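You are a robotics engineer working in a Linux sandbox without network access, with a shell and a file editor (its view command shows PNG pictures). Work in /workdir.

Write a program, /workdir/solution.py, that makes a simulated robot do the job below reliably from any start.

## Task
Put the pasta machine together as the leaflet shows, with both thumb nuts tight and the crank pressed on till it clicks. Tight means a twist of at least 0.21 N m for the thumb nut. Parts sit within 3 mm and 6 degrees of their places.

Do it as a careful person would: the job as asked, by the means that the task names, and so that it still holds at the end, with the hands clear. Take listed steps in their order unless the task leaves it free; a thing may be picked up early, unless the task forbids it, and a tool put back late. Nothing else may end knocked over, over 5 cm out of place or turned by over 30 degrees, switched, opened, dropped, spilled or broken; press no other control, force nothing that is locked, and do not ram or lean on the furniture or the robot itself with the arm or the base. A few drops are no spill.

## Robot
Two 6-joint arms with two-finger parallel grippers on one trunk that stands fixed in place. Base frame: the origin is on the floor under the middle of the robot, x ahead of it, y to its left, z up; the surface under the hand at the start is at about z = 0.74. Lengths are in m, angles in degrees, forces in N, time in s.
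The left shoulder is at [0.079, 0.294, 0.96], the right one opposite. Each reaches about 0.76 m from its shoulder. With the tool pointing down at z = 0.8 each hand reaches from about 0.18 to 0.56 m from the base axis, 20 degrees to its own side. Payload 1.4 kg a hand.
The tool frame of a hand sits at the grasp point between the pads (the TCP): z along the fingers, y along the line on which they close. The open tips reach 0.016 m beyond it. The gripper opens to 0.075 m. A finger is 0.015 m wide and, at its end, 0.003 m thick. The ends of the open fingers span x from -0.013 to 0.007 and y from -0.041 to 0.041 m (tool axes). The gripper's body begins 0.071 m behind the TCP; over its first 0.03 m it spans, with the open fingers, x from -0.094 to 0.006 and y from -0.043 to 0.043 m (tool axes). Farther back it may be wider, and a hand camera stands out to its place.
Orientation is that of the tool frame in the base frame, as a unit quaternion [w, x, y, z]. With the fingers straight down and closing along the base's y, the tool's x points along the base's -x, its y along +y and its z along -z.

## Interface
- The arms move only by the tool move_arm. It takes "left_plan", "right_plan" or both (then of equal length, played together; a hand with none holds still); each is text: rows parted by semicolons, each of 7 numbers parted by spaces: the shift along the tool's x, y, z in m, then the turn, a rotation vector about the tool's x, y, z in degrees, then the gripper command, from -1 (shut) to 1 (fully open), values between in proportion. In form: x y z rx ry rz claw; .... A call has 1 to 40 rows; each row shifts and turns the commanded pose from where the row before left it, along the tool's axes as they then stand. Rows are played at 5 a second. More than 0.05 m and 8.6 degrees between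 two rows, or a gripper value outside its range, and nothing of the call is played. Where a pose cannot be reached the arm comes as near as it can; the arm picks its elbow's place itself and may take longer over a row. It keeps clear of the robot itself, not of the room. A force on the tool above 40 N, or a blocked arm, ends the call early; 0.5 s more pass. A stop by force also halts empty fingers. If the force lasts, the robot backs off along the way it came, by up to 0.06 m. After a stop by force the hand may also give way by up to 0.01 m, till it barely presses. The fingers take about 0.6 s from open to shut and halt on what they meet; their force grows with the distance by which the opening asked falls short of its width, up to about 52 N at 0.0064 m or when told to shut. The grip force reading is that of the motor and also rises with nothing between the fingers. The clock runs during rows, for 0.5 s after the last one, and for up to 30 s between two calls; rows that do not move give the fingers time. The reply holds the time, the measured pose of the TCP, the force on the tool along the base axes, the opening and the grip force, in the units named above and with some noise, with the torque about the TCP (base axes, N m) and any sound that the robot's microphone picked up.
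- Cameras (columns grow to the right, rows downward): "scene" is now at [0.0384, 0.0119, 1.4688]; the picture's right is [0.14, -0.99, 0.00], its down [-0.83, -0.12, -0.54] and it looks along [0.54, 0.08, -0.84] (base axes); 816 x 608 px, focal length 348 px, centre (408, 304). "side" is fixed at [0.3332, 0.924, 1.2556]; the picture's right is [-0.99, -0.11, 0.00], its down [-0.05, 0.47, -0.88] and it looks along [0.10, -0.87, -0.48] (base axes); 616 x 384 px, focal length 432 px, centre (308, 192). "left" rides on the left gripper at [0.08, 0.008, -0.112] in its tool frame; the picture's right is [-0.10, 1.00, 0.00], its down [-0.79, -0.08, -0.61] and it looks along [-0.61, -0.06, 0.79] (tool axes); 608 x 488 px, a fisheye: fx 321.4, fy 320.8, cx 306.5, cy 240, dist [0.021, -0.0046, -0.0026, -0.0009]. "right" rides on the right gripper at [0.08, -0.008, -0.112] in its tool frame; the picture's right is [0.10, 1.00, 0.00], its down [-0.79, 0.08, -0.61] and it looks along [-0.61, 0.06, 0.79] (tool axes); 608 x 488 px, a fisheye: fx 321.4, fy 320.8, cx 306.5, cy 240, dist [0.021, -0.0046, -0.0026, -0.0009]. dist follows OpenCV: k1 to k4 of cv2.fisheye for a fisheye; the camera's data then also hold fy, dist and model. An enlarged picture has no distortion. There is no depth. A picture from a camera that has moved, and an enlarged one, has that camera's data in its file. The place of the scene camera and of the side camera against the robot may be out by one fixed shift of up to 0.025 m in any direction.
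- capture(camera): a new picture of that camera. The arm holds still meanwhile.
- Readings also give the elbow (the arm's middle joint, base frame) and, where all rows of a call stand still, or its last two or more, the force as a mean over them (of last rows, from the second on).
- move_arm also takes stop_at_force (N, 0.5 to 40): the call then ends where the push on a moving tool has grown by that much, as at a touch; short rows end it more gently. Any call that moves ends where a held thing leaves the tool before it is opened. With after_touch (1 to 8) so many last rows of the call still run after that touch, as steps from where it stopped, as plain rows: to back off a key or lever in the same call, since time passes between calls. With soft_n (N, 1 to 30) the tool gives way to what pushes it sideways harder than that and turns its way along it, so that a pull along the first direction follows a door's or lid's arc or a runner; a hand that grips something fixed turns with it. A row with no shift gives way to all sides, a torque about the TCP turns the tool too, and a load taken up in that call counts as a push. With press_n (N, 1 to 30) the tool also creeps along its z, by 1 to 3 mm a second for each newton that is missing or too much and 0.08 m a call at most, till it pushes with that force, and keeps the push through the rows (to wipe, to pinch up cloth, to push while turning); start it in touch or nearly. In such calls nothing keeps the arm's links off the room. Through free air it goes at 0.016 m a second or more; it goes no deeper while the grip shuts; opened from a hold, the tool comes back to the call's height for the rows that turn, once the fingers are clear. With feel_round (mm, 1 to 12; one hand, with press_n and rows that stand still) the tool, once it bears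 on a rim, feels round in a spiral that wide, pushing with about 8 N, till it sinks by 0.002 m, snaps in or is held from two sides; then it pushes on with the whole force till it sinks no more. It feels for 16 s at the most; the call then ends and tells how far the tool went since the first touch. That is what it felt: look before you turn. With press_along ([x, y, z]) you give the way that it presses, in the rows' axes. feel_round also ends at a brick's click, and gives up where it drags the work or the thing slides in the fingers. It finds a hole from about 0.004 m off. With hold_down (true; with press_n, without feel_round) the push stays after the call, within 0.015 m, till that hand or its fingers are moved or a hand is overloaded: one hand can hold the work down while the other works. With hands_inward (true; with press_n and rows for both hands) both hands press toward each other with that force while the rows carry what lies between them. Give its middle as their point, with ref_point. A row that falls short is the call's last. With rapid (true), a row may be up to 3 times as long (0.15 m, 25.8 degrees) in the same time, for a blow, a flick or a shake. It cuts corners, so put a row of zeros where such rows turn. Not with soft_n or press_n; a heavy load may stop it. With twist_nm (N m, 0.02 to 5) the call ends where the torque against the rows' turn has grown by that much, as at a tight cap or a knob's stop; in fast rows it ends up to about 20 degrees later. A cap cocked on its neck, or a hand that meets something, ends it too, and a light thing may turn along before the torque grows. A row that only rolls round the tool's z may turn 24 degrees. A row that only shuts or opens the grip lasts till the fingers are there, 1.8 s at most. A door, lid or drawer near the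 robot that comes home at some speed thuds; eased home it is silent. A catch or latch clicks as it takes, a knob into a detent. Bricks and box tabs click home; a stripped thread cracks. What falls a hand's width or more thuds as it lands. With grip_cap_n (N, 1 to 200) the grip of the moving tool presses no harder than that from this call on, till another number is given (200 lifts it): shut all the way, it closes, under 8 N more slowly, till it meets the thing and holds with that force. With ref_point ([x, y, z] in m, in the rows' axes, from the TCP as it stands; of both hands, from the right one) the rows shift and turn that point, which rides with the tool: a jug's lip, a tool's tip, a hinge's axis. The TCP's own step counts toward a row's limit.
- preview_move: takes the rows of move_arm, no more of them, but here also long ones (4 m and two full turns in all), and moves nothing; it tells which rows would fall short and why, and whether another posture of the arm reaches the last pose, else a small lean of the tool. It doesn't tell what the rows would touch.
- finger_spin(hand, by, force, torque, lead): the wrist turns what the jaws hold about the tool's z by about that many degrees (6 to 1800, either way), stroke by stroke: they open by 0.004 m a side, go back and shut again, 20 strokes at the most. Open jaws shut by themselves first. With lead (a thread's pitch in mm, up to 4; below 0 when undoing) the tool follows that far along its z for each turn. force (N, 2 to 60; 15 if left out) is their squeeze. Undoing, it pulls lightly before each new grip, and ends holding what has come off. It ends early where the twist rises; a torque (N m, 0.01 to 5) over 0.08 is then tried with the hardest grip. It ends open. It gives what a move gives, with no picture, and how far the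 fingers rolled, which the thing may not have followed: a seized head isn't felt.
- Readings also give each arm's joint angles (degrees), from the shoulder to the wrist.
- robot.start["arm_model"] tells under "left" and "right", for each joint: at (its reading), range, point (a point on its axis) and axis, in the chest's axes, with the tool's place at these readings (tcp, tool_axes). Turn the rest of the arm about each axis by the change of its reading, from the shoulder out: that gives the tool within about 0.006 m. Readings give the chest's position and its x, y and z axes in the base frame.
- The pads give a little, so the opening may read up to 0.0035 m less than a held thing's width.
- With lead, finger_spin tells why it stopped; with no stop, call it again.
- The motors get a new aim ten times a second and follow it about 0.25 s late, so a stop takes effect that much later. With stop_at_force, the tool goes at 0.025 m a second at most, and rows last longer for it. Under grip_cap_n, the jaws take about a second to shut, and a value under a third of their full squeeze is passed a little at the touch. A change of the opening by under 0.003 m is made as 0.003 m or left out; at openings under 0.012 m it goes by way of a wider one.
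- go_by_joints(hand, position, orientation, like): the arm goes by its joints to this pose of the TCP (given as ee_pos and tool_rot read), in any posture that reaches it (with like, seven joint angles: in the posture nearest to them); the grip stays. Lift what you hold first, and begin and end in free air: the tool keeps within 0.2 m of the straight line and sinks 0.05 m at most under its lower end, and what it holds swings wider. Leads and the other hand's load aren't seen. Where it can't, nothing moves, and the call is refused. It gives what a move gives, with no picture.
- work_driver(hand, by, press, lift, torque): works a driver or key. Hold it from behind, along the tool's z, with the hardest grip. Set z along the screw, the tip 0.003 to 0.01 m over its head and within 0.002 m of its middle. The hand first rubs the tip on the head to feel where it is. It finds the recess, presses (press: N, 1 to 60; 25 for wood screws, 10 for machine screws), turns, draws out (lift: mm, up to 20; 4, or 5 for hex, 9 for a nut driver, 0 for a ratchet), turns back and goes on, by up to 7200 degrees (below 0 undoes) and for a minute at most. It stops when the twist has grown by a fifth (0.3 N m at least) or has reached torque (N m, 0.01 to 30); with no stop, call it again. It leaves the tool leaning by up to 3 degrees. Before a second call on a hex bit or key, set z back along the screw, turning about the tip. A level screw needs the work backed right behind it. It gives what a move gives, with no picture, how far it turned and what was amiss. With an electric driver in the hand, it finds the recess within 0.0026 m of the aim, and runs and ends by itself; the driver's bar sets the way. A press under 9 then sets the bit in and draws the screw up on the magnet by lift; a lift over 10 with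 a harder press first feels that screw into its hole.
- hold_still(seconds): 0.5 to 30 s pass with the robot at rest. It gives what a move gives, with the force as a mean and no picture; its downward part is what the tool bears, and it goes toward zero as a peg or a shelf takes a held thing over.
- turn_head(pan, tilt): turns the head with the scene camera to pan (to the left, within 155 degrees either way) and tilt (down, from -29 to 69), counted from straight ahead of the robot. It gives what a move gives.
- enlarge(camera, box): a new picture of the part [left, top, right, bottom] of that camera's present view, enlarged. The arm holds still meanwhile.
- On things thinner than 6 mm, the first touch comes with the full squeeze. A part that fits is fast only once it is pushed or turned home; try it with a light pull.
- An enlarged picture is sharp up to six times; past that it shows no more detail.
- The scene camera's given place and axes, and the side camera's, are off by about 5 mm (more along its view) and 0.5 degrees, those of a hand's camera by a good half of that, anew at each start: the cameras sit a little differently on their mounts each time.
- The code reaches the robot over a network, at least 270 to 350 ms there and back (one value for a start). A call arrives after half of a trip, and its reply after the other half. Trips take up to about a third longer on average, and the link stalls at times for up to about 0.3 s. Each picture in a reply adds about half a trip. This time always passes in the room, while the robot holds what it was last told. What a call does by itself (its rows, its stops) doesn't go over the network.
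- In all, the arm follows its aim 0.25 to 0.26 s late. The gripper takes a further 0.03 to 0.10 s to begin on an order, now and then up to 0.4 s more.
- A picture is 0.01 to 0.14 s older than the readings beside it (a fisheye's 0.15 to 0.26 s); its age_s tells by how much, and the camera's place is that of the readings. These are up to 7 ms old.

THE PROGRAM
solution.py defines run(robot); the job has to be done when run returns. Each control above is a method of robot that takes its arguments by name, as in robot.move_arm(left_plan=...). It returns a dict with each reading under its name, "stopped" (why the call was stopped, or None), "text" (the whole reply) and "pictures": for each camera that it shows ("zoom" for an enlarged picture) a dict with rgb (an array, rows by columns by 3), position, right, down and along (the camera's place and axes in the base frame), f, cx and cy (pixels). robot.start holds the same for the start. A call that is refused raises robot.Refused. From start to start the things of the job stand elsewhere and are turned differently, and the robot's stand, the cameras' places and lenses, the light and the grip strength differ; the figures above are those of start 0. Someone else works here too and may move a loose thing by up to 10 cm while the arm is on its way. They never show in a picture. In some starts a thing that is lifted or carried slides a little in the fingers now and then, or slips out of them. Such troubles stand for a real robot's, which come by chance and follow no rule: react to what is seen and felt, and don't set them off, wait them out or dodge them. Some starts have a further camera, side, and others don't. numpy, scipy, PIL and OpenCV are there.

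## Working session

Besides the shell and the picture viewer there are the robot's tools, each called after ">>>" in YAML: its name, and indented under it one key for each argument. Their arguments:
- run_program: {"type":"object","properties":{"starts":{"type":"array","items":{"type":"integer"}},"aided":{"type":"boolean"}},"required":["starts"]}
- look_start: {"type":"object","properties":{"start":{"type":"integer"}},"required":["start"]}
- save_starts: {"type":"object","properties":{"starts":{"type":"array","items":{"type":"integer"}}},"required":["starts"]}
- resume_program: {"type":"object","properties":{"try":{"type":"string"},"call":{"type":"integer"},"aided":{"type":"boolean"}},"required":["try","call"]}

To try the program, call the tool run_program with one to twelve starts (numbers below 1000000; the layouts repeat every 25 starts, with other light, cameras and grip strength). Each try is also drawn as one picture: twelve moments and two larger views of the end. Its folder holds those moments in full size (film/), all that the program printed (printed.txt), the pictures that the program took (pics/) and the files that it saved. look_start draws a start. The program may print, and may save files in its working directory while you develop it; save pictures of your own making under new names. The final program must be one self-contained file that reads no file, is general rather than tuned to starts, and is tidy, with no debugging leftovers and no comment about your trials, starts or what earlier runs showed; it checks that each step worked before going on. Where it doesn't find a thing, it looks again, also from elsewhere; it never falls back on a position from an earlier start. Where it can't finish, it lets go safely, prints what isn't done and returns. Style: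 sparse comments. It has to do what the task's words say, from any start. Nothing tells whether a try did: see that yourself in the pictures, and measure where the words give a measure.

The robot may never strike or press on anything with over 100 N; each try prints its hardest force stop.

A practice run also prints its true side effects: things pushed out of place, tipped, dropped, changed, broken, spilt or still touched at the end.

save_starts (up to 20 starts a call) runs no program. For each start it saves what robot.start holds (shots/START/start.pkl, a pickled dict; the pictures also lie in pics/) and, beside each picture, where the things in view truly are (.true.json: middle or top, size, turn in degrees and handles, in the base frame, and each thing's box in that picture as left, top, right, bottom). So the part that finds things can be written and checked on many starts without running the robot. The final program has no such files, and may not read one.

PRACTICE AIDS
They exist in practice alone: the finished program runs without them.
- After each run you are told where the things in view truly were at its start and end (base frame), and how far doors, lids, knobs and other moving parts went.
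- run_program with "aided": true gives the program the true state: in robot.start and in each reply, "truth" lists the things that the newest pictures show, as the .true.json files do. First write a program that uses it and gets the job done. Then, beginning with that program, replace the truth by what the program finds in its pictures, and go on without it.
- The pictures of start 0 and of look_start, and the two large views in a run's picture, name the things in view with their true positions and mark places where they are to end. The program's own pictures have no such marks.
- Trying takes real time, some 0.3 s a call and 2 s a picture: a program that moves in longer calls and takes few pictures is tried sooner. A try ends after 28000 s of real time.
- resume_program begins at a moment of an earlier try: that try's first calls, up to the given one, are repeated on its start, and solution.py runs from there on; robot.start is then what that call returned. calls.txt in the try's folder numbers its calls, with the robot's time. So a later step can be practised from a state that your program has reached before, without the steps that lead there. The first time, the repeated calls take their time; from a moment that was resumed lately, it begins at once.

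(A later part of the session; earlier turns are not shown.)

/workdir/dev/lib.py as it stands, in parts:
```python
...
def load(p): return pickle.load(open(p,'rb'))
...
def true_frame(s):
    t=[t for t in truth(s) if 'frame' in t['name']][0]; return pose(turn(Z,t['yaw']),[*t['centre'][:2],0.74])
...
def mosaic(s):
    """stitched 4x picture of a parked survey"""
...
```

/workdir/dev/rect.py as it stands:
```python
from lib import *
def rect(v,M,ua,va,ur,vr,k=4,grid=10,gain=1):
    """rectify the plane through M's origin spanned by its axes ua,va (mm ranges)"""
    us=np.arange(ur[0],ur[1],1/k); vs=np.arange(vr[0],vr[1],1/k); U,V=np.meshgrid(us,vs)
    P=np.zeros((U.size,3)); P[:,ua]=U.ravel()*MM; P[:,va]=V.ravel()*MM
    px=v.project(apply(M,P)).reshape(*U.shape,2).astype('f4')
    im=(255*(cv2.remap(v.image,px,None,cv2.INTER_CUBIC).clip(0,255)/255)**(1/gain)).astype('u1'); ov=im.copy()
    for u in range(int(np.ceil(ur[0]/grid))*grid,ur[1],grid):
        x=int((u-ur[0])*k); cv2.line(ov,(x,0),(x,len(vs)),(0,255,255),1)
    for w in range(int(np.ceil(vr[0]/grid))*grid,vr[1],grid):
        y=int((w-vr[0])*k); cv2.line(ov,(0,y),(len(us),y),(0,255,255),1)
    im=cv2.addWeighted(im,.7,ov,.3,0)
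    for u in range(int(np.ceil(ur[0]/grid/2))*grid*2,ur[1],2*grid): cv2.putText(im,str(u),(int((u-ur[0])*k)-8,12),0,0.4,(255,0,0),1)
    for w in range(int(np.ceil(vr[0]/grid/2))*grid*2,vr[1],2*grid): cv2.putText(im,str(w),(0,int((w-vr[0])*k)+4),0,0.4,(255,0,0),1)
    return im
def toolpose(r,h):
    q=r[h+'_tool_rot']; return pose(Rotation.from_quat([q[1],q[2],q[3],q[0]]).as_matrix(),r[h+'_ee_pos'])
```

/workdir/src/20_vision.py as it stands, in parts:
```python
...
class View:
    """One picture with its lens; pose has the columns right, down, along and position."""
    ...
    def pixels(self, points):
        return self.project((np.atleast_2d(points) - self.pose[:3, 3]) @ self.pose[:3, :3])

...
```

```bash
cd /workdir; cat src/20_vision.py src/30_kin.py
```

```text
# ---------------------------------------------------------------- pictures

def likeness(colours, material):
    return np.ones(colours.shape[:-1], np.float32) * 0.5


class View:
    """One picture with its lens; pose has the columns right, down, along and position."""

    def __init__(self, picture, white=np.ones(3)):
        self.image = cv2.GaussianBlur(picture["rgb"].astype(np.float32), (0, 0), 0.7)
        self.focal = np.array([picture["f"], picture.get("fy", picture["f"])])
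        self.centre = np.array([picture["cx"], picture["cy"]]) - 0.5
        self.dist = picture["dist"] if picture.get("model") == "fisheye" else None
        u, _, vt = np.linalg.svd(np.c_[picture["right"], picture["down"], picture["along"]])
        self.pose = pose(u @ vt, picture["position"])
        self.white = np.float32(white)
        self.noise = 1.5 + 1.5 * float(np.median(np.abs(np.diff(self.image[::4], axis=1)).sum(2)))
        self.cache = {}

    def placed(self, M):
        view = copy.copy(self)
        view.pose = M
        return view

    def halved(self, times):
        if times <= 0:
            return self
        if "half" not in self.cache:
            view = self.cache["half"] = copy.copy(self)
            view.image, view.focal, view.centre = cv2.pyrDown(self.image), self.focal / 2, self.centre / 2
            view.cache = {}
        return self.cache["half"].placed(self.pose).halved(times - 1)

    def scale(self, point):
        return self.focal[0] / max(norm(point - self.pose[:3, 3]), 0.08)

    def bend(self, t):
        return t * np.polyval([*self.dist[::-1], 1], t * t)

    def project(self, points):
        if self.dist is None:
            return points[:, :2] / np.maximum(points[:, 2:], 1e-4) * self.focal + self.centre
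        r = np.hypot(points[:, 0], points[:, 1]) + 1e-12
        t = np.minimum(np.arctan2(r, points[:, 2]), 1.4)
        return points[:, :2] * (self.bend(t) / r)[:, None] * self.focal + self.centre

    def pixels(self, points):
        return self.project((np.atleast_2d(points) - self.pose[:3, 3]) @ self.pose[:3, :3])

    def rays(self, pixels):
        p = (np.atleast_2d(pixels) - self.centre) / self.focal
        if self.dist is None:
            return unit(np.c_[p, np.ones(len(p))]) @ self.pose[:3, :3].T
        grid = np.linspace(0, 1.4, 400)
        t = np.interp(np.hypot(p[:, 0], p[:, 1]), self.bend(grid), grid)
        return np.c_[unit(p) * np.sin(t)[:, None], np.cos(t)] @ self.pose[:3, :3].T

    def on_plane(self, pixels, z):
        rays = self.rays(pixels)
        return self.pose[:3, 3] + rays * ((z - self.pose[2, 3]) / np.minimum(rays[:, 2:], -0.01))

    def shows(self, pixels, margin=3):
        ok = np.all((pixels > margin) & (pixels < np.array(self.image.shape[1::-1]) - 1 - margin), axis=-1)
        return ok & (np.linalg.norm((pixels - self.centre) / self.focal, axis=-1) < (9 if self.dist is None else 1.03))

    def colours(self, pixels):
        maps = pixels.reshape(len(pixels), -1, 2).astype(np.float32)
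        found = cv2.remap(self.image, maps, None, cv2.INTER_LINEAR, borderMode=cv2.BORDER_REPLICATE)
        return found.reshape(*pixels.shape[:-1], 3)

    def like(self, material):
        if material not in self.cache:
            self.cache[material] = likeness(self.image / self.white, material)
        return self.cache[material]

    def ridges(self):
        """How much of an edge there is near each pixel, for eight directions of its normal."""
        if "ridges" not in self.cache:
            gx, gy = (cv2.Sobel(self.image, cv2.CV_32F, a, 1 - a, scale=0.25) for a in (1, 0))
            xx, yy, xy = ((a * b).sum(2) for a, b in ((gx, gx), (gy, gy), (gx, gy)))
            layers = []
            for phi in np.arange(8) * np.pi / 4:
                lead = np.maximum((xx - yy) * np.float32(np.cos(phi)) + xy * np.float32(2 * np.sin(phi)), 0)
                layer = (lead / (xx + yy + 1e-3)) ** 2 * lead / (lead + np.float32((4 * self.noise) ** 2))
                layers.append((layer + cv2.dilate(layer, np.ones((3, 3), np.uint8))) / 2)
            self.cache["ridges"] = np.array(layers)
        return self.cache["ridges"]


def trace(bodies, eye, rays):
    """What rays meet first among bodies, each given as (shape, pose)."""
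    depth, normal = np.full(len(rays), np.inf), np.zeros_like(rays)
    material, owner = np.full(len(rays), OTHER), np.full(len(rays), -1)
    for index, (shape, M) in enumerate(bodies):
        t, n, m = shape.cast(apply(inv(M), eye), rays @ M[:3, :3])
        nearer = t < depth
        depth[nearer], normal[nearer], material[nearer], owner[nearer] = t[nearer], n[nearer], m[nearer], index
    return depth, normal, material, owner


Outline = namedtuple("Outline", "points pixels normals materials weights")


def outline(view, shape, M, others=(), step=5):
    """The visible edges of a shape at pose M, with the material on either side of each."""
    eye, scale = view.pose[:3, 3], view.scale(apply(M, shape.middle))
    points, tangents = shape.edges(apply(inv(M), eye), np.clip(step / scale, shape.size / 70, shape.size / 12))
    seen = apply(M, points)
    pixels = view.pixels(seen)
    along = view.pixels(apply(M, points + 1e-4 * tangents)) - pixels
    length = np.linalg.norm(along, axis=1) / (1e-4 * scale)
    keep = view.shows(pixels) & (length > 0.2)
    points, pixels, distance = points[keep], pixels[keep], np.linalg.norm(seen[keep] - eye, axis=1)
    normals = unit(along[keep] @ [[0, 1], [-1, 0]])
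    reach = normals * ((0.6 * MM + shape.size / 300) * view.focal[0] / distance)[:, None]
    found = trace([(shape, M), *others], eye, view.rays(np.vstack([pixels - reach, pixels + reach])))
    depth, normal, material, owner = (a.reshape(2, len(points), *a.shape[1:]) for a in found)
    behind = np.minimum(depth - distance, 1)
    own = (owner == 0) & (np.abs(behind) < 7 * MM)
    contrast = material[0] != material[1]
    crease = (np.abs((normal[0] * normal[1]).sum(1)) < 0.8) | (np.abs(behind[0] - behind[1]) > 7 * MM)
    weights = np.minimum(length[keep], 1) * np.where(contrast, 1, np.where(material[0] == BLACK, 0.15, 0.5))
    keep = own.any(0) & (own | (behind > -2 * MM)).all(0) & (contrast | crease)
    return Outline(points[keep], pixels[keep], normals[keep], material.T[keep], weights[keep])


# ---------------------------------------------------------------- fitting shapes to pictures

COLOURED = ()


def edge_candidates(view, line, reach):
    """Offsets along each outline point's normal at which an edge lies, and how well each suits."""
    steps = np.arange(-reach - 2, reach + 3)
    pixels = line.pixels[:, None] + steps[None, :, None] * line.normals[:, None]
    aside = 1.5 * (line.normals @ [[0, -1], [1, 0]])[:, None]
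    left, middle, right = (view.colours(pixels + k * aside) for k in (-1, 0, 1))
    colours = (left + middle + right) / 3
    slope = np.linalg.norm(colours[:, 2:] - colours[:, :-2], axis=2)
    across = np.linalg.norm(right - left, axis=2)[:, 2:-2] / 1.5
    a, b, c = slope[:, :-2], slope[:, 1:-1], slope[:, 2:]
    peak = (b > a) & (b >= c)
    offsets = steps[2:-2] + np.where(peak, 0.5 * (a - c) / np.minimum(a - 2 * b + c, -1e-6), 0)
    suits = peak * b * b / (b * b + (3 * view.noise) ** 2) * (b * b / (b * b + across ** 2 + 1e-6)) ** 2
    for material in COLOURED:
        rows = np.flatnonzero((line.materials == material).any(1))
        if len(rows):
            like = likeness(colours[rows] / view.white, material)
            for side, part in enumerate((like[:, :-4], like[:, 4:])):
                inside = (line.materials[rows, side] == material)[:, None]
                suits[rows] *= np.where(inside, 0.4 + 0.6 * part, 1 - 0.5 * part)
    return offsets, suits


def nudged(M, middle, step):
    centre, R = apply(M, middle), expm(step[3:])
    return pose(R, centre + step[:3] - R @ centre) @ M


Fit = namedtuple("Fit", "pose support evidence information")


def fit(view, shape, M, spread, others=(), blur=2 * MM, finest=0.2 * MM, anchor=None):
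    """Draws a shape onto the picture's edges; spread (3 x mm, 3 x degrees) says how far it may lie from anchor."""
    anchor = M if anchor is None else anchor
    prior = np.diag((np.array(spread) * ([MM] * 3 + [np.pi / 180] * 3)) ** -2.0)
    scale = view.scale(apply(M, shape.middle))
    finest = max(finest, shape.roughness, 0.9 / scale)
    stages = np.geomspace(max(blur, finest), finest, 2 + int(1.5 * np.log2(max(blur / finest, 1))))
    for width in stages:
        level = max(0, int(np.log2(width * scale / 1.2)))
        small, sigma = view.halved(level), width * scale / 2 ** level
        line = outline(small, shape, M, others)
        if len(line.points) < 8:
            return Fit(M, 0.0, 0.0, prior * 0)
        offsets, suits = edge_candidates(small, line, int(3 * sigma) + 2)
        J = np.stack([((small.pixels(apply(nudged(M, shape.middle, 1e-5 * e), line.points)) - line.pixels)
                       * line.normals).sum(1) / 1e-5 for e in np.eye(6)], 1)
        away = np.r_[apply(M, shape.middle) - apply(anchor, shape.middle), logm(M @ inv(anchor))]
        step = np.zeros(6)
        for _ in range(6):
            shares = suits * np.exp(-0.5 * ((offsets - (J @ step)[:, None]) / sigma) ** 2)
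            total = shares.sum(1)
            weights = 0.3 * line.weights * total / (total + 0.15) / sigma ** 2
            information = J.T @ (J * weights[:, None])
            aims = (shares * offsets).sum(1) / (total + 1e-9)
            step = np.linalg.solve(information + prior, J.T @ (weights * aims) - prior @ away)
        M = nudged(M, shape.middle, step)
    support = float(np.average(shares.max(1), weights=line.weights))
    return Fit(M, support, (support - 0.25) * np.sqrt(line.weights.sum()), information)


def slide(view, shape, M, reach, others=(), grain=None):
    """The best place for a shape within reach of M, by shifts in the picture alone, and its score."""
    centre = apply(M, shape.middle)
    small = view.halved(int(round(np.log2((grain or shape.size / 45) * view.scale(centre)))))
    line = outline(small, shape, M, others, step=2.5)
    if len(line.points) < 8:
        return M, 0.0
    n = int(reach * small.scale(centre)) + 1
    moves = np.mgrid[-n:n + 1, -n:n + 1].reshape(2, -1).T
    moves = moves[np.hypot(*moves.T) <= n]
    height, width = small.image.shape[:2]

    def under(layer, pixels, first=0):
        x, y = np.round(pixels).astype(np.int32).T
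        index = (first * height + y) * width + x
        return layer.take(index[None] + (moves[:, 1] * width + moves[:, 0])[:, None], mode="clip")

    bins = np.round(np.arctan2(line.normals[:, 1], line.normals[:, 0]) * 8 / np.pi).astype(np.int32) % 8
    suits = under(small.ridges(), line.pixels, bins)
    for material in COLOURED:
        rows = np.flatnonzero((line.materials == material).any(1))
        for side in (0, 1) if len(rows) else ():
            like = under(small.like(material), line.pixels[rows] + (4 * side - 2) * line.normals[rows])
            suits[:, rows] *= np.where(line.materials[rows, side] == material, 0.4 + 0.6 * like, 1 - 0.5 * like)
    scores = suits @ line.weights / line.weights.sum()
    ray = small.rays(small.pixels(centre) + moves[scores.argmax()])[0]
    eye = view.pose[:3, 3]
    return shift(eye + ray * norm(centre - eye) - centre) @ M, float(scores.max())
# ---------------------------------------------------------------- arm geometry

def spin(k, angles):
    """Rotations about axis k, one for each angle (degrees), as poses."""
    c, s = np.cos(np.radians(angles)), np.sin(np.radians(angles))
    i, j = (k + 1) % 3, (k + 2) % 3
    M = np.zeros(np.shape(angles) + (4, 4))
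    M[..., k, k] = M[..., 3, 3] = 1
    M[..., i, i], M[..., j, j], M[..., j, i], M[..., i, j] = c, c, s, -s
    return M


class Linkage:
    """Six joints in degrees: swing, shoulder, elbow, wrist pitch, wrist yaw and roll."""

    SHOULDER, UPPER, FORE, WRIST, TCP = 0.02, 0.264, (0.245, 0.06), 0.074, (0.044, 0, 0.1663)
    AXES = (2, 1, 1, 1, 2, 0)
    LISTED = [0, 1, 3, 4, 5, 6]

    def __init__(self, start, name):
        model, side = start["arm_model"][name], 1 if name == "right" else -1
        self.base = np.r_[model["point"][0][:2], model["point"][1][2]] + np.round(start["chest position"], 3)
        self.signs, self.zeros = np.array([side, 1, 1, 1, -side, side]), np.array([0, 0, 90, 0, 90, 0])
        self.low, self.high = np.sort([self.from_listed(ends) for ends in np.array(model["range"]).T], axis=0)
        self.links = [shift(self.base), shift(self.SHOULDER, 0, 0), shift(0, 0, self.UPPER),
                      shift(self.FORE[0], 0, self.FORE[1]), shift(self.WRIST, 0, 0), np.eye(4)]
        self.tool = turn(Y, 90) @ shift(self.TCP)

    def from_listed(self, angles):
        return (np.asarray(angles)[self.LISTED] - self.zeros) * self.signs

    def chain(self, q):
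        frames = [np.eye(4)]
        for i, (link, k) in enumerate(zip(self.links, self.AXES)):
            frames.append(frames[-1] @ link @ spin(k, q[..., i]))
        return frames[1:]

    def forward(self, q):
        return self.chain(q)[-1] @ self.tool

    def inverse(self, T):
        """Joint angles for tool poses, and how many degrees they keep from the joints' ends."""
        wrist = T[..., :3, 3] - T[..., :3, :3] @ self.TCP - self.base
        swung = np.degrees(np.arctan2(wrist[..., 1], wrist[..., 0]))
        R = spin(2, -swung)[..., :3, :3] @ T[..., :3, :3]
        y, z = R[..., 1], R[..., 2]
        pitch = np.arctan2(-z[..., 2], z[..., 0])
        out = np.hypot(wrist[..., 0], wrist[..., 1]) - self.SHOULDER - self.WRIST * np.cos(pitch)
        up = wrist[..., 2] + self.WRIST * np.sin(pitch)
        span, fore = np.hypot(out, up), np.hypot(*self.FORE)
        cosine = (self.UPPER ** 2 + span ** 2 - fore ** 2) / (2 * self.UPPER * span)
        shoulder = np.arctan2(out, up) - np.arccos(np.clip(cosine, -1, 1))
        slope = (np.arctan2(self.UPPER * np.cos(shoulder) - up, out - self.UPPER * np.sin(shoulder))
                 + np.arctan2(self.FORE[1], self.FORE[0]))
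        top = np.stack([np.sin(pitch), 0 * pitch, np.cos(pitch)], -1)
        roll = np.arctan2((y * top).sum(-1), (y * np.cross(top, z)).sum(-1))
        angles = [shoulder, slope - shoulder, pitch - slope, np.arcsin(np.clip(z[..., 1], -1, 1)), roll]
        q = wrap(np.stack([swung, *np.degrees(angles)], -1))
        return q, np.where(cosine < 1, self.margin(q), -90)

    def margin(self, q):
        stretch = (q[..., 2] + 66) / 2
        return np.minimum(np.minimum(q - self.low, self.high - q).min(-1), stretch)
```

```bash
cd /workdir; cat dev/lib.py dev/models.py dev/shapefit.py dev/exp0.py dev/build.py; cat solution.py | head -60
```

```text
import sys,glob,pickle,json,time
for _f in sorted(glob.glob('/workdir/src/*.py')): exec(compile(open(_f).read(),_f,'exec'))
np.set_printoptions(precision=4, suppress=True, linewidth=170)
from mont import mont
def load(p): return pickle.load(open(p,'rb'))
def truth(s):
    seen={}
    for c in ['scene','left','right','side']:
        try: t=json.load(open(f'/workdir/shots/{s%25}/pics/000_{c}.true.json'))
        except: continue
        for th in t['things']: seen[(th['name'],tuple(th['centre']))]=th
    return list(seen.values())
def true_frame(s):
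    t=[t for t in truth(s) if 'frame' in t['name']][0]; return pose(turn(Z,t['yaw']),[*t['centre'][:2],0.74])
def draw(view,items,k=1,others=(),gamma=1,box=None):
    x0,y0,x1,y1=[int(x) for x in box] if box is not None else (0,0,*view.image.shape[1::-1]); x0=max(x0,0); y0=max(y0,0)
    im=view.image[y0:y1,x0:x1]; im=cv2.resize((255*(im/255).clip(0,1)**gamma).astype('u1'),None,fx=k,fy=k,interpolation=cv2.INTER_CUBIC)
    for i,(sh,M) in enumerate(items):
        o=outline(view,sh,M,[x for j,x in enumerate(items) if j!=i]+list(others),step=4/k)
        for p,w in zip(o.pixels,o.weights): cv2.circle(im,tuple(np.round(((p-[x0,y0]+.5)*k-.5)*16).astype(int)),12,(0,255,0) if w>.5 else (0,220,255),-1,cv2.LINE_AA,4)
    return im
def closeup(view,sh,M,w=400,others=(),gamma=.7,pad=.15):
    c=view.pixels(apply(M,sh.corners)); lo,hi=c.min(0),c.max(0); h=max(hi[0]-lo[0],(hi[1]-lo[1])/.8)*(.5+pad); m=(lo+hi)/2
    H,W=view.image.shape[:2]; m=np.clip(m,0,[W,H]); h=min(h,2000)
    return draw(view,[(sh,M)],w/2/h,others,gamma,[m[0]-h,m[1]-.8*h,m[0]+h,m[1]+.8*h])
def mosaic(s):
    """stitched 4x picture of a parked survey"""
    f=glob.glob(f'/workdir/runs/013_start{s}/log.pkl') or glob.glob(f'/workdir/runs/007_start{s}/log.pkl'); L=[l['pic'] for l in load(f[0]) if l['cam']=='scene']; p=L[0]; k=4
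    im=cv2.resize(p['rgb'],None,fx=k,fy=k,interpolation=cv2.INTER_CUBIC); out={**p,'f':p['f']*k,'cx':p['cx']*k,'cy':p['cy']*k}
    for t in sorted(L[1:],key=lambda t:t['f']):
        a=out['f']/t['f']; A=np.array([[a,0,out['cx']-.5-a*(t['cx']-.5)],[0,a,out['cy']-.5-a*(t['cy']-.5)]])
        cv2.warpAffine(t['rgb'],A,im.shape[1::-1],im,cv2.INTER_LINEAR,cv2.BORDER_TRANSPARENT)
    out['rgb']=im; return p,out
from shapefit import *
def frame(p):
    g=lambda k:p[k]; S=[Box((-115,115),(-93.5,93.5),(0,g('b')),RED,2)]
    for c in (g('xl'),g('xr')):
        xs=(c-g('t'),c+g('t')); y=g('yc'); w=g('w'); a,b=g('s')-g('sw'),g('s')+g('sw')
        S+=[Box(xs,(y-w,y+w),(g('b')-1,g('zs')),RED,0.6)]+[Box(xs,(y+u,y+v),(g('zs')-1,g('zt')),RED,g('ft')) for u,v in((-w,-b),(-a,a),(b,w))]
        S+=[Rod(2,(c,y),(g('zt'),g('zstud')),3,STEEL)]
    for s in(-1,1):
        c=(g('px')+s*g('pd'),g('py')); S+=[Rod(2,c,(g('b'),g('pz')),g('pr'),STEEL),Rod(2,c,(g('pz'),g('pz2')),g('pr2'),STEEL)]
        c=(g('dx'),g('yc')+s*g('dd')); S+=[Rod(2,c,(g('b'),g('dz')-1.5),g('dr'),STEEL,(True,False)),Rod(2,c,(g('dz')-1.5,g('dz')),(g('dr'),g('dr')-1.5),STEEL)]
    S+=[Box((g('l0'),g('l1')),(g('l2'),g('l3')),(g('b'),g('b')+.2),WHITE,0)]
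    return Shape(S)
P={}
P['frame']={'b':12,'xl':-51.2,'xr':81.2,'t':6,'yc':-18.5,'w':60,'s':36,'sw':6.4,'zs':73.3,'zt':132.5,'ft':0.8,'zstud':166,'px':15,'pd':35,'py':78,'pz':82,'pr':7,'pz2':92,'pr2':3.8,'dx':-104.6,'dd':40,'dz':24.8,'dr':4,'l0':-30.3,'l1':60.3,'l2':-90.7,'l3':-74.5}
def block(p): return Shape([Box((-p['a'],p['a']),(-p['b'],p['b']),(0,p['h']),BRASS,.5),Box((-p['ta'],p['ta']),(-p['tb'],p['tb']),(-p['th'],0),BRASS,.5)]+[Box((s*p['li'],s*p['lo']),(-p['lb'],p['lb']),(-p['lh'],0),BRASS,.5) for s in(-1,1)])
P['block']=dict(a=9.5,b=11,h=12,ta=5.7,tb=5.9,th=17,li=6.5,lo=9.5,lb=11,lh=5)
def roller(p,mat=STEEL): return Shape([Rod(0,(0,0),(-p['b'],p['b']),p['r'],mat),Rod(0,(0,0),(-p['l0'],p['l1']),p['j'],STEEL)])
P['roller']=dict(b=58,r=15.5,l0=91,l1=91,j=6)
def grooved(p): return roller(p,BRASS)
P['grooved']=dict(P['roller'])
def drive(p): return Shape([Rod(0,(0,0),(-p['b'],p['b']),p['r'],STEEL),Rod(0,(0,0),(-p['l0'],p['l1']),p['j'],STEEL),Rod(0,(0,0),(p['l1'],p['l2']),p['t'],BLACK)])
P['drive']=dict(b=58,r=15.5,l0=91,l1=83,j=6,l2=104,t=5.7)
def gear(p): return Shape([Rod(0,(0,0),(-p['h'],p['h']),p['r'],CREAM),Rod(0,(0,0),(-p['h']-.05,p['h']+.05),p['b'],HOLE)],.4)
P['gear']=dict(h=7,r=15,b=6.4)
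def keeper(p): return Shape([Box((-p['a'],p['a']),(-p['b'],p['b']),(0,p['h']),BLACK),Rod(2,(0,0),(-.05,p['h']+.05),p['r'],HOLE)]+[Box((s*p['li'],s*p['a']),(-p['b'],p['b']),(-p['lh'],0),BLACK,.5) for s in(-1,1)])
P['keeper']=dict(a=13.5,b=53,h=8,r=3.6,li=10.3,lh=6)
def feed(p): return Shape([Box((-p['a'],p['a']),(-p['b'],p['b']),(0,p['h']),WOOD)]+[Rod(2,(s*p['d'],p['y']),(-.05,p['h']+.05),p['r'],HOLE) for s in(-1,1)])
P['feed']=dict(a=56,b=24,h=12,d=35,y=0,r=4.5)
def nut(p): return Shape([Rod(2,(0,0),(p['c'],p['h']),p['r'],STEEL),Rod(2,(0,0),(0,p['c']),p['rc'],STEEL,(True,False)),Rod(2,(0,0),(-.05,p['h']+.05),p['b'],HOLE)],.25)
P['nut']=dict(c=4,h=16,r=13,rc=7,b=3.2)
def guard(p):
    w,d,h,t=p['w'],p['d'],p['h'],p['t']
    return Shape([Box((0,t),(-w,w),(0,h),RED),Box((0,d),(-w,w),(h-t,h),RED),Box((-p['f'],0),(-p['fw'],p['fw']),(0,p['fh']),RED),Box((p['k0'],p['k1']),(-p['kw'],p['kw']),(h,p['kh']),BLACK,2)]+[Box((0,d),(s*(w-t),s*w),(0,h),RED) for s in(-1,1)]+[Rod(2,(p['hx'],s*p['hy']),(-.05,p['fh']+.05),p['hr'],HOLE) for s in(-1,1)])
P['guard']=dict(w=60,d=24,h=118,t=3,f=20,fw=60,fh=5,k0=2,k1=20,kw=7,kh=138,hx=-10,hy=40,hr=4.6)
def crank(p):
    L=p['L']
    return Shape([Rod(0,(0,0),(0,p['hl']),p['hr'],STEEL),Rod(0,(0,0),(-.05,2),p['b'],HOLE),Box((p['hl'],p['al']),(-p['aw'],p['aw']),(-L-p['e1'],p['e0']),STEEL,p['af']),Rod(0,(0,-L),(p['al'],p['gl']-3),p['gr'],BLACK,(True,False)),Rod(0,(0,-L),(p['gl']-3,p['gl']),(p['gr'],p['gr']-3),BLACK,(False,True))])
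P['crank']=dict(L=55,hl=22,hr=10.5,b=6.5,al=27,aw=9,e0=8,e1=8,af=1,gl=66,gr=10)
"""joint fit of shape parameters and poses; obs = [view, M, spread, others, anchor]"""
from lib import *
from scipy.spatial import cKDTree
def step(make,par,obs,free,width,psig=0.5):
    sh=make(par); shs=[make({**par,k:par[k]+0.003}) for k in free]; nf=len(free)
    H=np.eye(nf)/psig**2; g=np.zeros(nf); blocks=[]; sup=[]
    for v,M,spread,others,anchor in obs:
        scale=v.scale(apply(M,sh.middle)); w_=max(width*MM,0.9/scale,sh.roughness); lv=max(0,int(np.log2(w_*scale/1.2))); v=v.halved(lv); s_=w_*scale/2**lv
        o=outline(v,sh,M,others,step=3)
        if len(o.points)<8: blocks.append(None); sup.append(0); continue
        eye=apply(inv(M),v.pose[:3,3]); sp=np.clip(3/v.scale(apply(M,sh.middle)),sh.size/70,sh.size/12)
        raw=sh.edges(eye,sp)[0]; idx=cKDTree(raw).query(o.points)[1]; Js=[]
        for s2 in shs:
            r2=s2.edges(eye,sp)[0]; p2=r2[idx] if len(r2)==len(raw) else o.points
            Js.append(np.clip(((v.pixels(apply(M,p2))-o.pixels)*o.normals).sum(1)/0.003,-40,40))
        A=np.array([((v.pixels(apply(nudged(M,sh.middle,e*1e-5),o.points))-o.pixels)*o.normals).sum(1)/1e-5 for e in np.eye(6)]).T
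        off,w=edge_candidates(v,o,int(3*s_)+2); r=w*np.exp(-off**2/2/s_**2); S=r.sum(1); R=(r*off).sum(1)/(S+1e-9); W=S/(S+0.15)/s_**2*0.3*o.weights; B=np.array(Js).T.reshape(len(S),nf)
        sup.append(round(float(np.average(r.max(1),weights=o.weights)),2)); pr=np.diag((np.array(spread)*([MM]*3+[np.pi/180]*3))**-2.)
        away=np.r_[apply(M,sh.middle)-apply(anchor,sh.middle),logm(M@inv(anchor))]
        Hi=np.linalg.inv(A.T@(A*W[:,None])+pr); Hab=A.T@(B*W[:,None]); ga=A.T@(W*R)-pr@away
        H+=B.T@(B*W[:,None])-Hab.T@Hi@Hab; g+=B.T@(W*R)-Hab.T@Hi@ga; blocks.append((Hi,Hab,ga))
    d=np.linalg.solve(H,g) if nf else np.zeros(0)
    for k,x in zip(free,d): par[k]=float(par[k]+1.3*x)
    for o,b in zip(obs,blocks):
        if b: o[1]=nudged(o[1],sh.middle,1.3*b[0]@(b[2]-b[1]@d))
    return sup
def show(make,par,obs,cols=4,w=480,labels=None): mont([closeup(o[0],make(par),o[1],w,o[3]) for o in obs],cols,w,labels=labels)
def pp(par): print({k:round(v,2) for k,v in par.items()})
"""experiment driver on top of src"""
from lib import *
from rect import toolpose
class XArm(Linkage):
    def __init__(s,bot,name):
        super().__init__(bot.rb.start,name); s.bot=bot; s.name=name; s.cmd=s.q(); s.claw=1
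    def q(s):
        r=s.bot.r; q=s.from_listed(r[s.name+'_joint angles']); T=toolpose(r,s.name); A=s.forward(q)
        J=np.array([untwist(inv(A)@s.forward(q+e*.01))/.01 for e in np.eye(6)]).T; w=np.array([1e4]*3+[1e3]*3)
        Jw=J*w[:,None]; return q+np.linalg.solve(Jw.T@Jw+np.eye(6)/.04**2,Jw.T@(untwist(inv(A)@T)*w))
    def rows(s,qs):
        R=[]; q0=s.cmd
        for q in qs:
            n=1
            while True:
                Ts=s.forward(np.linspace(q0,q,n+1)); D=[untwist(inv(a)@b) for a,b in zip(Ts,Ts[1:])]
                if max(norm(d[:3]) for d in D)<.04 and max(norm(d[3:]) for d in D)<np.radians(8): break
                n+=1
            R+=[' '.join(f'{x:.6f}' for x in (*d[:3],*np.degrees(d[3:]),s.claw)) for d in D]; q0=q
        return R
    def play(s,*qs,**k):
        R=s.rows(qs); s.cmd=np.array(qs[-1],float)
        for i in range(0,len(R),40):
            r=s.bot.r=s.bot.rb.move_arm(**{s.name+'_plan':'; '.join(R[i:i+40])},**k)
            if r['stopped'] or any('out of reach' in k for k in r): print('STOP',r['stopped'],[r[k] for k in r if 'out of reach' in k])
        return r
class XBot:
    def __init__(s,robot):
        s.rb=robot; s.r=robot.start; s.arms={h:XArm(s,h) for h in('left','right')}; s.log=[]
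    def note(s,**k): s.log.append(dict(r={k:v for k,v in s.r.items() if k not in('pictures','arm_model','text','truth')},cmd={h:a.cmd.copy() for h,a in s.arms.items()},q={h:a.q() for h,a in s.arms.items()},**k))
    def shot(s,cam,tag='',box=None):
        r=s.rb.capture(camera=cam) if box is None else s.rb.enlarge(camera=cam,box=[int(b) for b in box])
        p=r['pictures'][cam if box is None else 'zoom']; s.r={**s.r,**r}; s.note(tag=tag,cam=cam,pic=p); return p
    def park(s):
        pan=s.rb.start['head pan, tilt'][0]
        for a,sg in ((s.arms['left'],1),(s.arms['right'],-1)):
            az=sg*80+pan*.8; q=a.inverse(shift(a.base[0],a.base[1],0.98)@turn(Z,az)@shift(.19,0,0)@turn(Y,180))[0]; q1=q.copy(); q1[0]=a.cmd[0]+.3*(q[0]-a.cmd[0]); a.play(q1,q)
    def save(s): pickle.dump(s.log,open('log.pkl','wb'))
def tool(p,yaw=0,lean=0,az=0): return shift(np.array(p,float))@turn(Z,az)@turn(Y,-lean)@turn(Z,yaw-az)@turn(Y,180)
import glob,sys
def source(upto='99'):
    return '\n\n'.join(open(f).read().rstrip('\n')+'\n' for f in sorted(glob.glob('/workdir/src/*.py')) if f.split('/')[-1][:2]<=upto)
if __name__=='__main__':
    open('/workdir/solution.py','w').write(source())
import sys,os; sys.path.insert(0,'/workdir/dev')
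from exp0 import *
def run(robot):
    b=XBot(robot); b.park(); p=b.shot('scene','full'); H,W=p['rgb'].shape[:2]; w,h=W//4,H//4
    for j in range(3):
        for i in range(4): b.shot('scene','tile',[i*w,80+j*h,i*w+w,80+j*h+h])
    b.save()
```

```bash
cd /workdir; cat dev/cams.py dev/fitparts.py; sed -n 1,60p dev/fit_frame2.py; ls start0/pics; python3 - <<'E'
import json
print(json.dumps(json.load(open('shots/0/pics/000_scene.true.json')))[:3000]) if False else None
import os
print(os.listdir('shots/0'), os.listdir('shots/0/pics'))
E
```

```text
"""scene mosaics with the camera set right by the frame -> data/cams.pkl"""
from models import *
out={}; sh=frame(P['frame'])
for s in range(25):
    if s==23: continue
    p,m=mosaic(s); v=View(m); F=true_frame(s); t=time.time()
    M,sc=slide(v,sh,F,0.05); f=fit(v,sh,M,(30,30,30,1,1,1),blur=5*MM)
    out[s]=F@inv(f.pose)@v.pose; print(s,round(sc,2),round(f.support,2),((f.pose[:3,3]-F[:3,3])*1e3).round(1),np.degrees(logm(f.pose@inv(F))).round(2),round(time.time()-t,2),round(v.noise,1))
pickle.dump(out,open('data/cams.pkl','wb'))
from models import *
cams=load('data/cams.pkl'); OBS={k:[] for k in P}; VIEWS={}
def small(v,M,sh,pad=40):
    c=v.pixels(apply(M,sh.corners)); lo=np.maximum(c.min(0)-pad,0).astype(int)//8*8; hi=(c.max(0)+pad).astype(int)
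    w=copy.copy(v); w.image=v.image[lo[1]:hi[1],lo[0]:hi[0]].copy(); w.centre=v.centre-lo; w.cache={}; return w
names={'bearing block':'block','keeper bar':'keeper','feed table':'feed','smooth roller':'roller','grooved roller':'grooved','drive roller':'drive','gear':'gear'}
for s,cam in cams.items():
    v=View(mosaic(s)[1]).placed(cam)
    for t in truth(s):
        k=names.get(t['name'])
        if not k: continue
        sh=globals()[k](P[k]); c=shift(t['centre'])
        if k in('roller','grooved','drive','gear'): Rs=[turn(Z,t['yaw']-90)]
        elif t['tilt']<3: Rs=[turn(Z,t['yaw'])]
        elif k=='block' and t['tilt']>80: Rs=[turn(Z,y)@turn(Y,90)@turn(Z,r) for y in range(0,360,10) for r in(0,90)]
        else: continue
        w=small(v,c@Rs[0]@shift(-sh.middle),sh)
        if min(w.image.shape[:2])<40: continue
        M,sc=max((slide(w,sh,c@R@shift(-sh.middle),.006) for R in Rs),key=lambda x:x[1]); A=pose(M,c[:3,3]-M[:3,:3]@sh.middle)
        OBS[k].append([w,M,(5,5,.7,.7,.7,5),(),A]); w.s=s
for k,free in(('block',None),('keeper',None),('feed',None),('roller',['b','r','l0','l1','j']),('grooved',None),('drive',None),('gear',None)):
    obs=OBS[k]; par=P[k]; mk=globals()[k]
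    for w in(1.5,1,.7): sup=step(mk,par,obs,[],w)
    obs=OBS[k]=[o for o,s in zip(obs,sup) if s>np.median(sup)*.85][-40:]
    for w in(1.5,1.2,1,1,.7,.7,.5,.5,.3,.3,.3): sup=step(mk,par,obs,list(par),w)
    print(k,len(obs),np.percentile(sup,[0,50,100])); pp(par)
pickle.dump({k:[(o[0].s,o[1]) for o in v] for k,v in OBS.items()},open('data/partposes.pkl','wb'))
mont([closeup(o[0],globals()[k](P[k]),o[1],480) for k in('block','keeper','feed','drive','gear','grooved') for o in OBS[k][-2:]],4,480)
from shapefit import *
from rect import toolpose
src=open('dev/fit_frame.py').read(); exec(src[src.index('def make'):src.index('par=dict')])
par={'b': 12, 'fb': 2, 'xl': -51.22, 'xr': 81.35, 't': 6, 'yc': -18.35, 'w': 60.16, 's': 36.17, 'sw': 6.4, 'zs': 73.53, 'zt': 132.74, 'ft': 0.54, 'zstud': 166, 'rs': 3, 'px': 15.01, 'pd': 35.15, 'py': 78.11, 'pz': 81.82, 'pr': 6.97, 'pz2': 92.04, 'pr2': 3.79, 'dx': -104.64, 'dd': 40.16, 'dz': 24.82, 'dr': 3.98, 'l0': -30.33, 'l1': 60.34, 'l2': -90.72, 'l3': -74.5}
S=[Box((-94,12),(-45,45),(-101,-66),HAND),Box((-94,9),(-64,64),(-78,-60),HAND)]
for s in(-1,1):
    y=lambda a,b:(s*(37.5+a),s*(37.5+b)); S+=[Taper(((-9,10),y(-3,7),19),((-80,10),y(-2,28),-48),HAND),Box((-94,10),y(-2,29),(-70,-48),HAND)]
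hand=Shape(S); obs=[]; meta=[]
for s in(6,23,31):
    L=load(f'runs/008_start{s}/log.pkl'); F=true_frame(s)
    for i,l in enumerate(L):
        if l['tag']!='hand': continue
        h=l['cam']; vs=[View(l['pic']),View(L[i+1]['pic'])]; Tl=toolpose(l['r'],h)
        for v in vs: v.others=[(hand,inv(v.pose)@Tl)]
        M=slide(vs[0],make(par),inv(vs[0].pose)@F,36,2); obs.append([vs[:1],M]); meta.append((s,h,l,vs))
for sg in(7,6,5,4,4,3,3,2,2,1.5): sup=step(make,par,obs,[],sg)
print(sup)
keep=[i for i,s in enumerate(sup) if s>0.55]; obs=[obs[i] for i in keep]; meta=[meta[i] for i in keep]
for o,m in zip(obs,meta): o[0]=m[3]; m[3][1].k=1.5
for sg in(2,1.5,1.5,1.2,1,1,1,1,.8,.8,.8): sup=step(make,par,obs,[k for k in par if k not in('zstud','rs')],sg,psig=1)
pp(par); print(sup)
pickle.dump([(m[0],m[1],m[2]['r'],m[2]['cmd'],m[3][0].pose,o[1]) for o,m in zip(obs,meta)],open('data/handerr.pkl','wb'))
for o in obs: o[0]=o[0][::-1]
show(make,par,obs[1:60:10],3,560)
000_left.json
000_left.png
000_right.json
000_right.png
000_scene.json
000_scene.png
000_side.json
000_side.png
['start.pkl', 'pics'] ['000_scene.png', '000_left.json', '000_left.png', '000_side.true.json', '000_scene.json', '000_scene.true.json', '000_right.true.json', '000_right.png', '000_left.true.json', '000_side.json', '000_right.json', '000_side.png']
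```

View /workdir/start0/pics/000_scene.png

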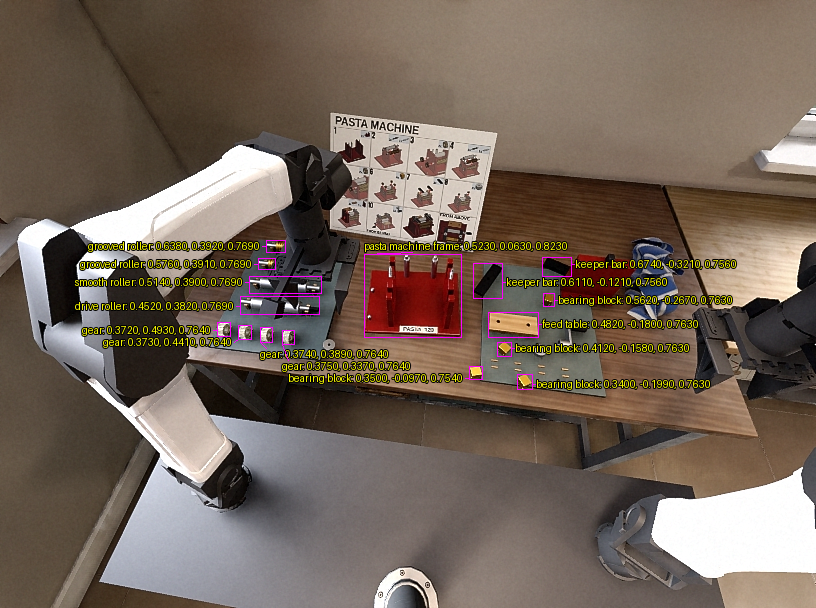

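```bash
cd /workdir; cat > /tmp/a.py <<'E'
import sys; sys.path.insert(0,'/workdir/dev')
from lib import *
ims=[]
for s in (14,18):
    p,m=mosaic(s); v=View(m); F=true_frame(s); c=v.pixels(F[:3,3])[0].astype(int)
    im=m['rgb'][max(c[1]-450,0):c[1]+450,max(c[0]-950,0):c[0]+950]; ims.append((255*(im/255)**.75).astype('u1'))
cv2.imwrite('tmp/m.png',np.vstack(ims)[...,::-1])
E
python3 /tmp/a.py; cat dev/mont.py; cat dev/rect.py | head -30
```

```text
import sys,pickle,numpy as np,cv2
def mont(ims,cols=3,w=520,out='/workdir/tmp/m.png',labels=None):
    h=int(w*0.8); T=[]
    for i,im in enumerate(ims):
        s=min(w/im.shape[1],h/im.shape[0]); t=np.zeros((h,w,3),'u1'); r=cv2.resize(im,None,fx=s,fy=s,interpolation=cv2.INTER_AREA); t[:r.shape[0],:r.shape[1]]=r[:h,:w]
        cv2.putText(t,str(labels[i] if labels else i),(4,18),0,0.55,(0,255,255),2); T.append(t)
    while len(T)%cols: T.append(np.zeros((h,w,3),'u1'))
    cv2.imwrite(out,np.vstack([np.hstack(T[i:i+cols]) for i in range(0,len(T),cols)])[...,::-1])
if __name__=='__main__':
    L=pickle.load(open(sys.argv[1],'rb')); idx=eval(sys.argv[2]); idx=list(idx)
    mont([L[i]['pic']['rgb'] for i in idx],int(sys.argv[3]) if len(sys.argv)>3 else 3,int(sys.argv[4]) if len(sys.argv)>4 else 520,labels=[f"{i} {L[i]['tag']}" for i in idx])
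from lib import *
def rect(v,M,ua,va,ur,vr,k=4,grid=10,gain=1):
    """rectify the plane through M's origin spanned by its axes ua,va (mm ranges)"""
    us=np.arange(ur[0],ur[1],1/k); vs=np.arange(vr[0],vr[1],1/k); U,V=np.meshgrid(us,vs)
    P=np.zeros((U.size,3)); P[:,ua]=U.ravel()*MM; P[:,va]=V.ravel()*MM
    px=v.project(apply(M,P)).reshape(*U.shape,2).astype('f4')
    im=(255*(cv2.remap(v.image,px,None,cv2.INTER_CUBIC).clip(0,255)/255)**(1/gain)).astype('u1'); ov=im.copy()
    for u in range(int(np.ceil(ur[0]/grid))*grid,ur[1],grid):
        x=int((u-ur[0])*k); cv2.line(ov,(x,0),(x,len(vs)),(0,255,255),1)
    for w in range(int(np.ceil(vr[0]/grid))*grid,vr[1],grid):
        y=int((w-vr[0])*k); cv2.line(ov,(0,y),(len(us),y),(0,255,255),1)
    im=cv2.addWeighted(im,.7,ov,.3,0)
    for u in range(int(np.ceil(ur[0]/grid/2))*grid*2,ur[1],2*grid): cv2.putText(im,str(u),(int((u-ur[0])*k)-8,12),0,0.4,(255,0,0),1)
    for w in range(int(np.ceil(vr[0]/grid/2))*grid*2,vr[1],2*grid): cv2.putText(im,str(w),(0,int((w-vr[0])*k)+4),0,0.4,(255,0,0),1)
    return im
def toolpose(r,h):
    q=r[h+'_tool_rot']; return pose(Rotation.from_quat([q[1],q[2],q[3],q[0]]).as_matrix(),r[h+'_ee_pos'])
```

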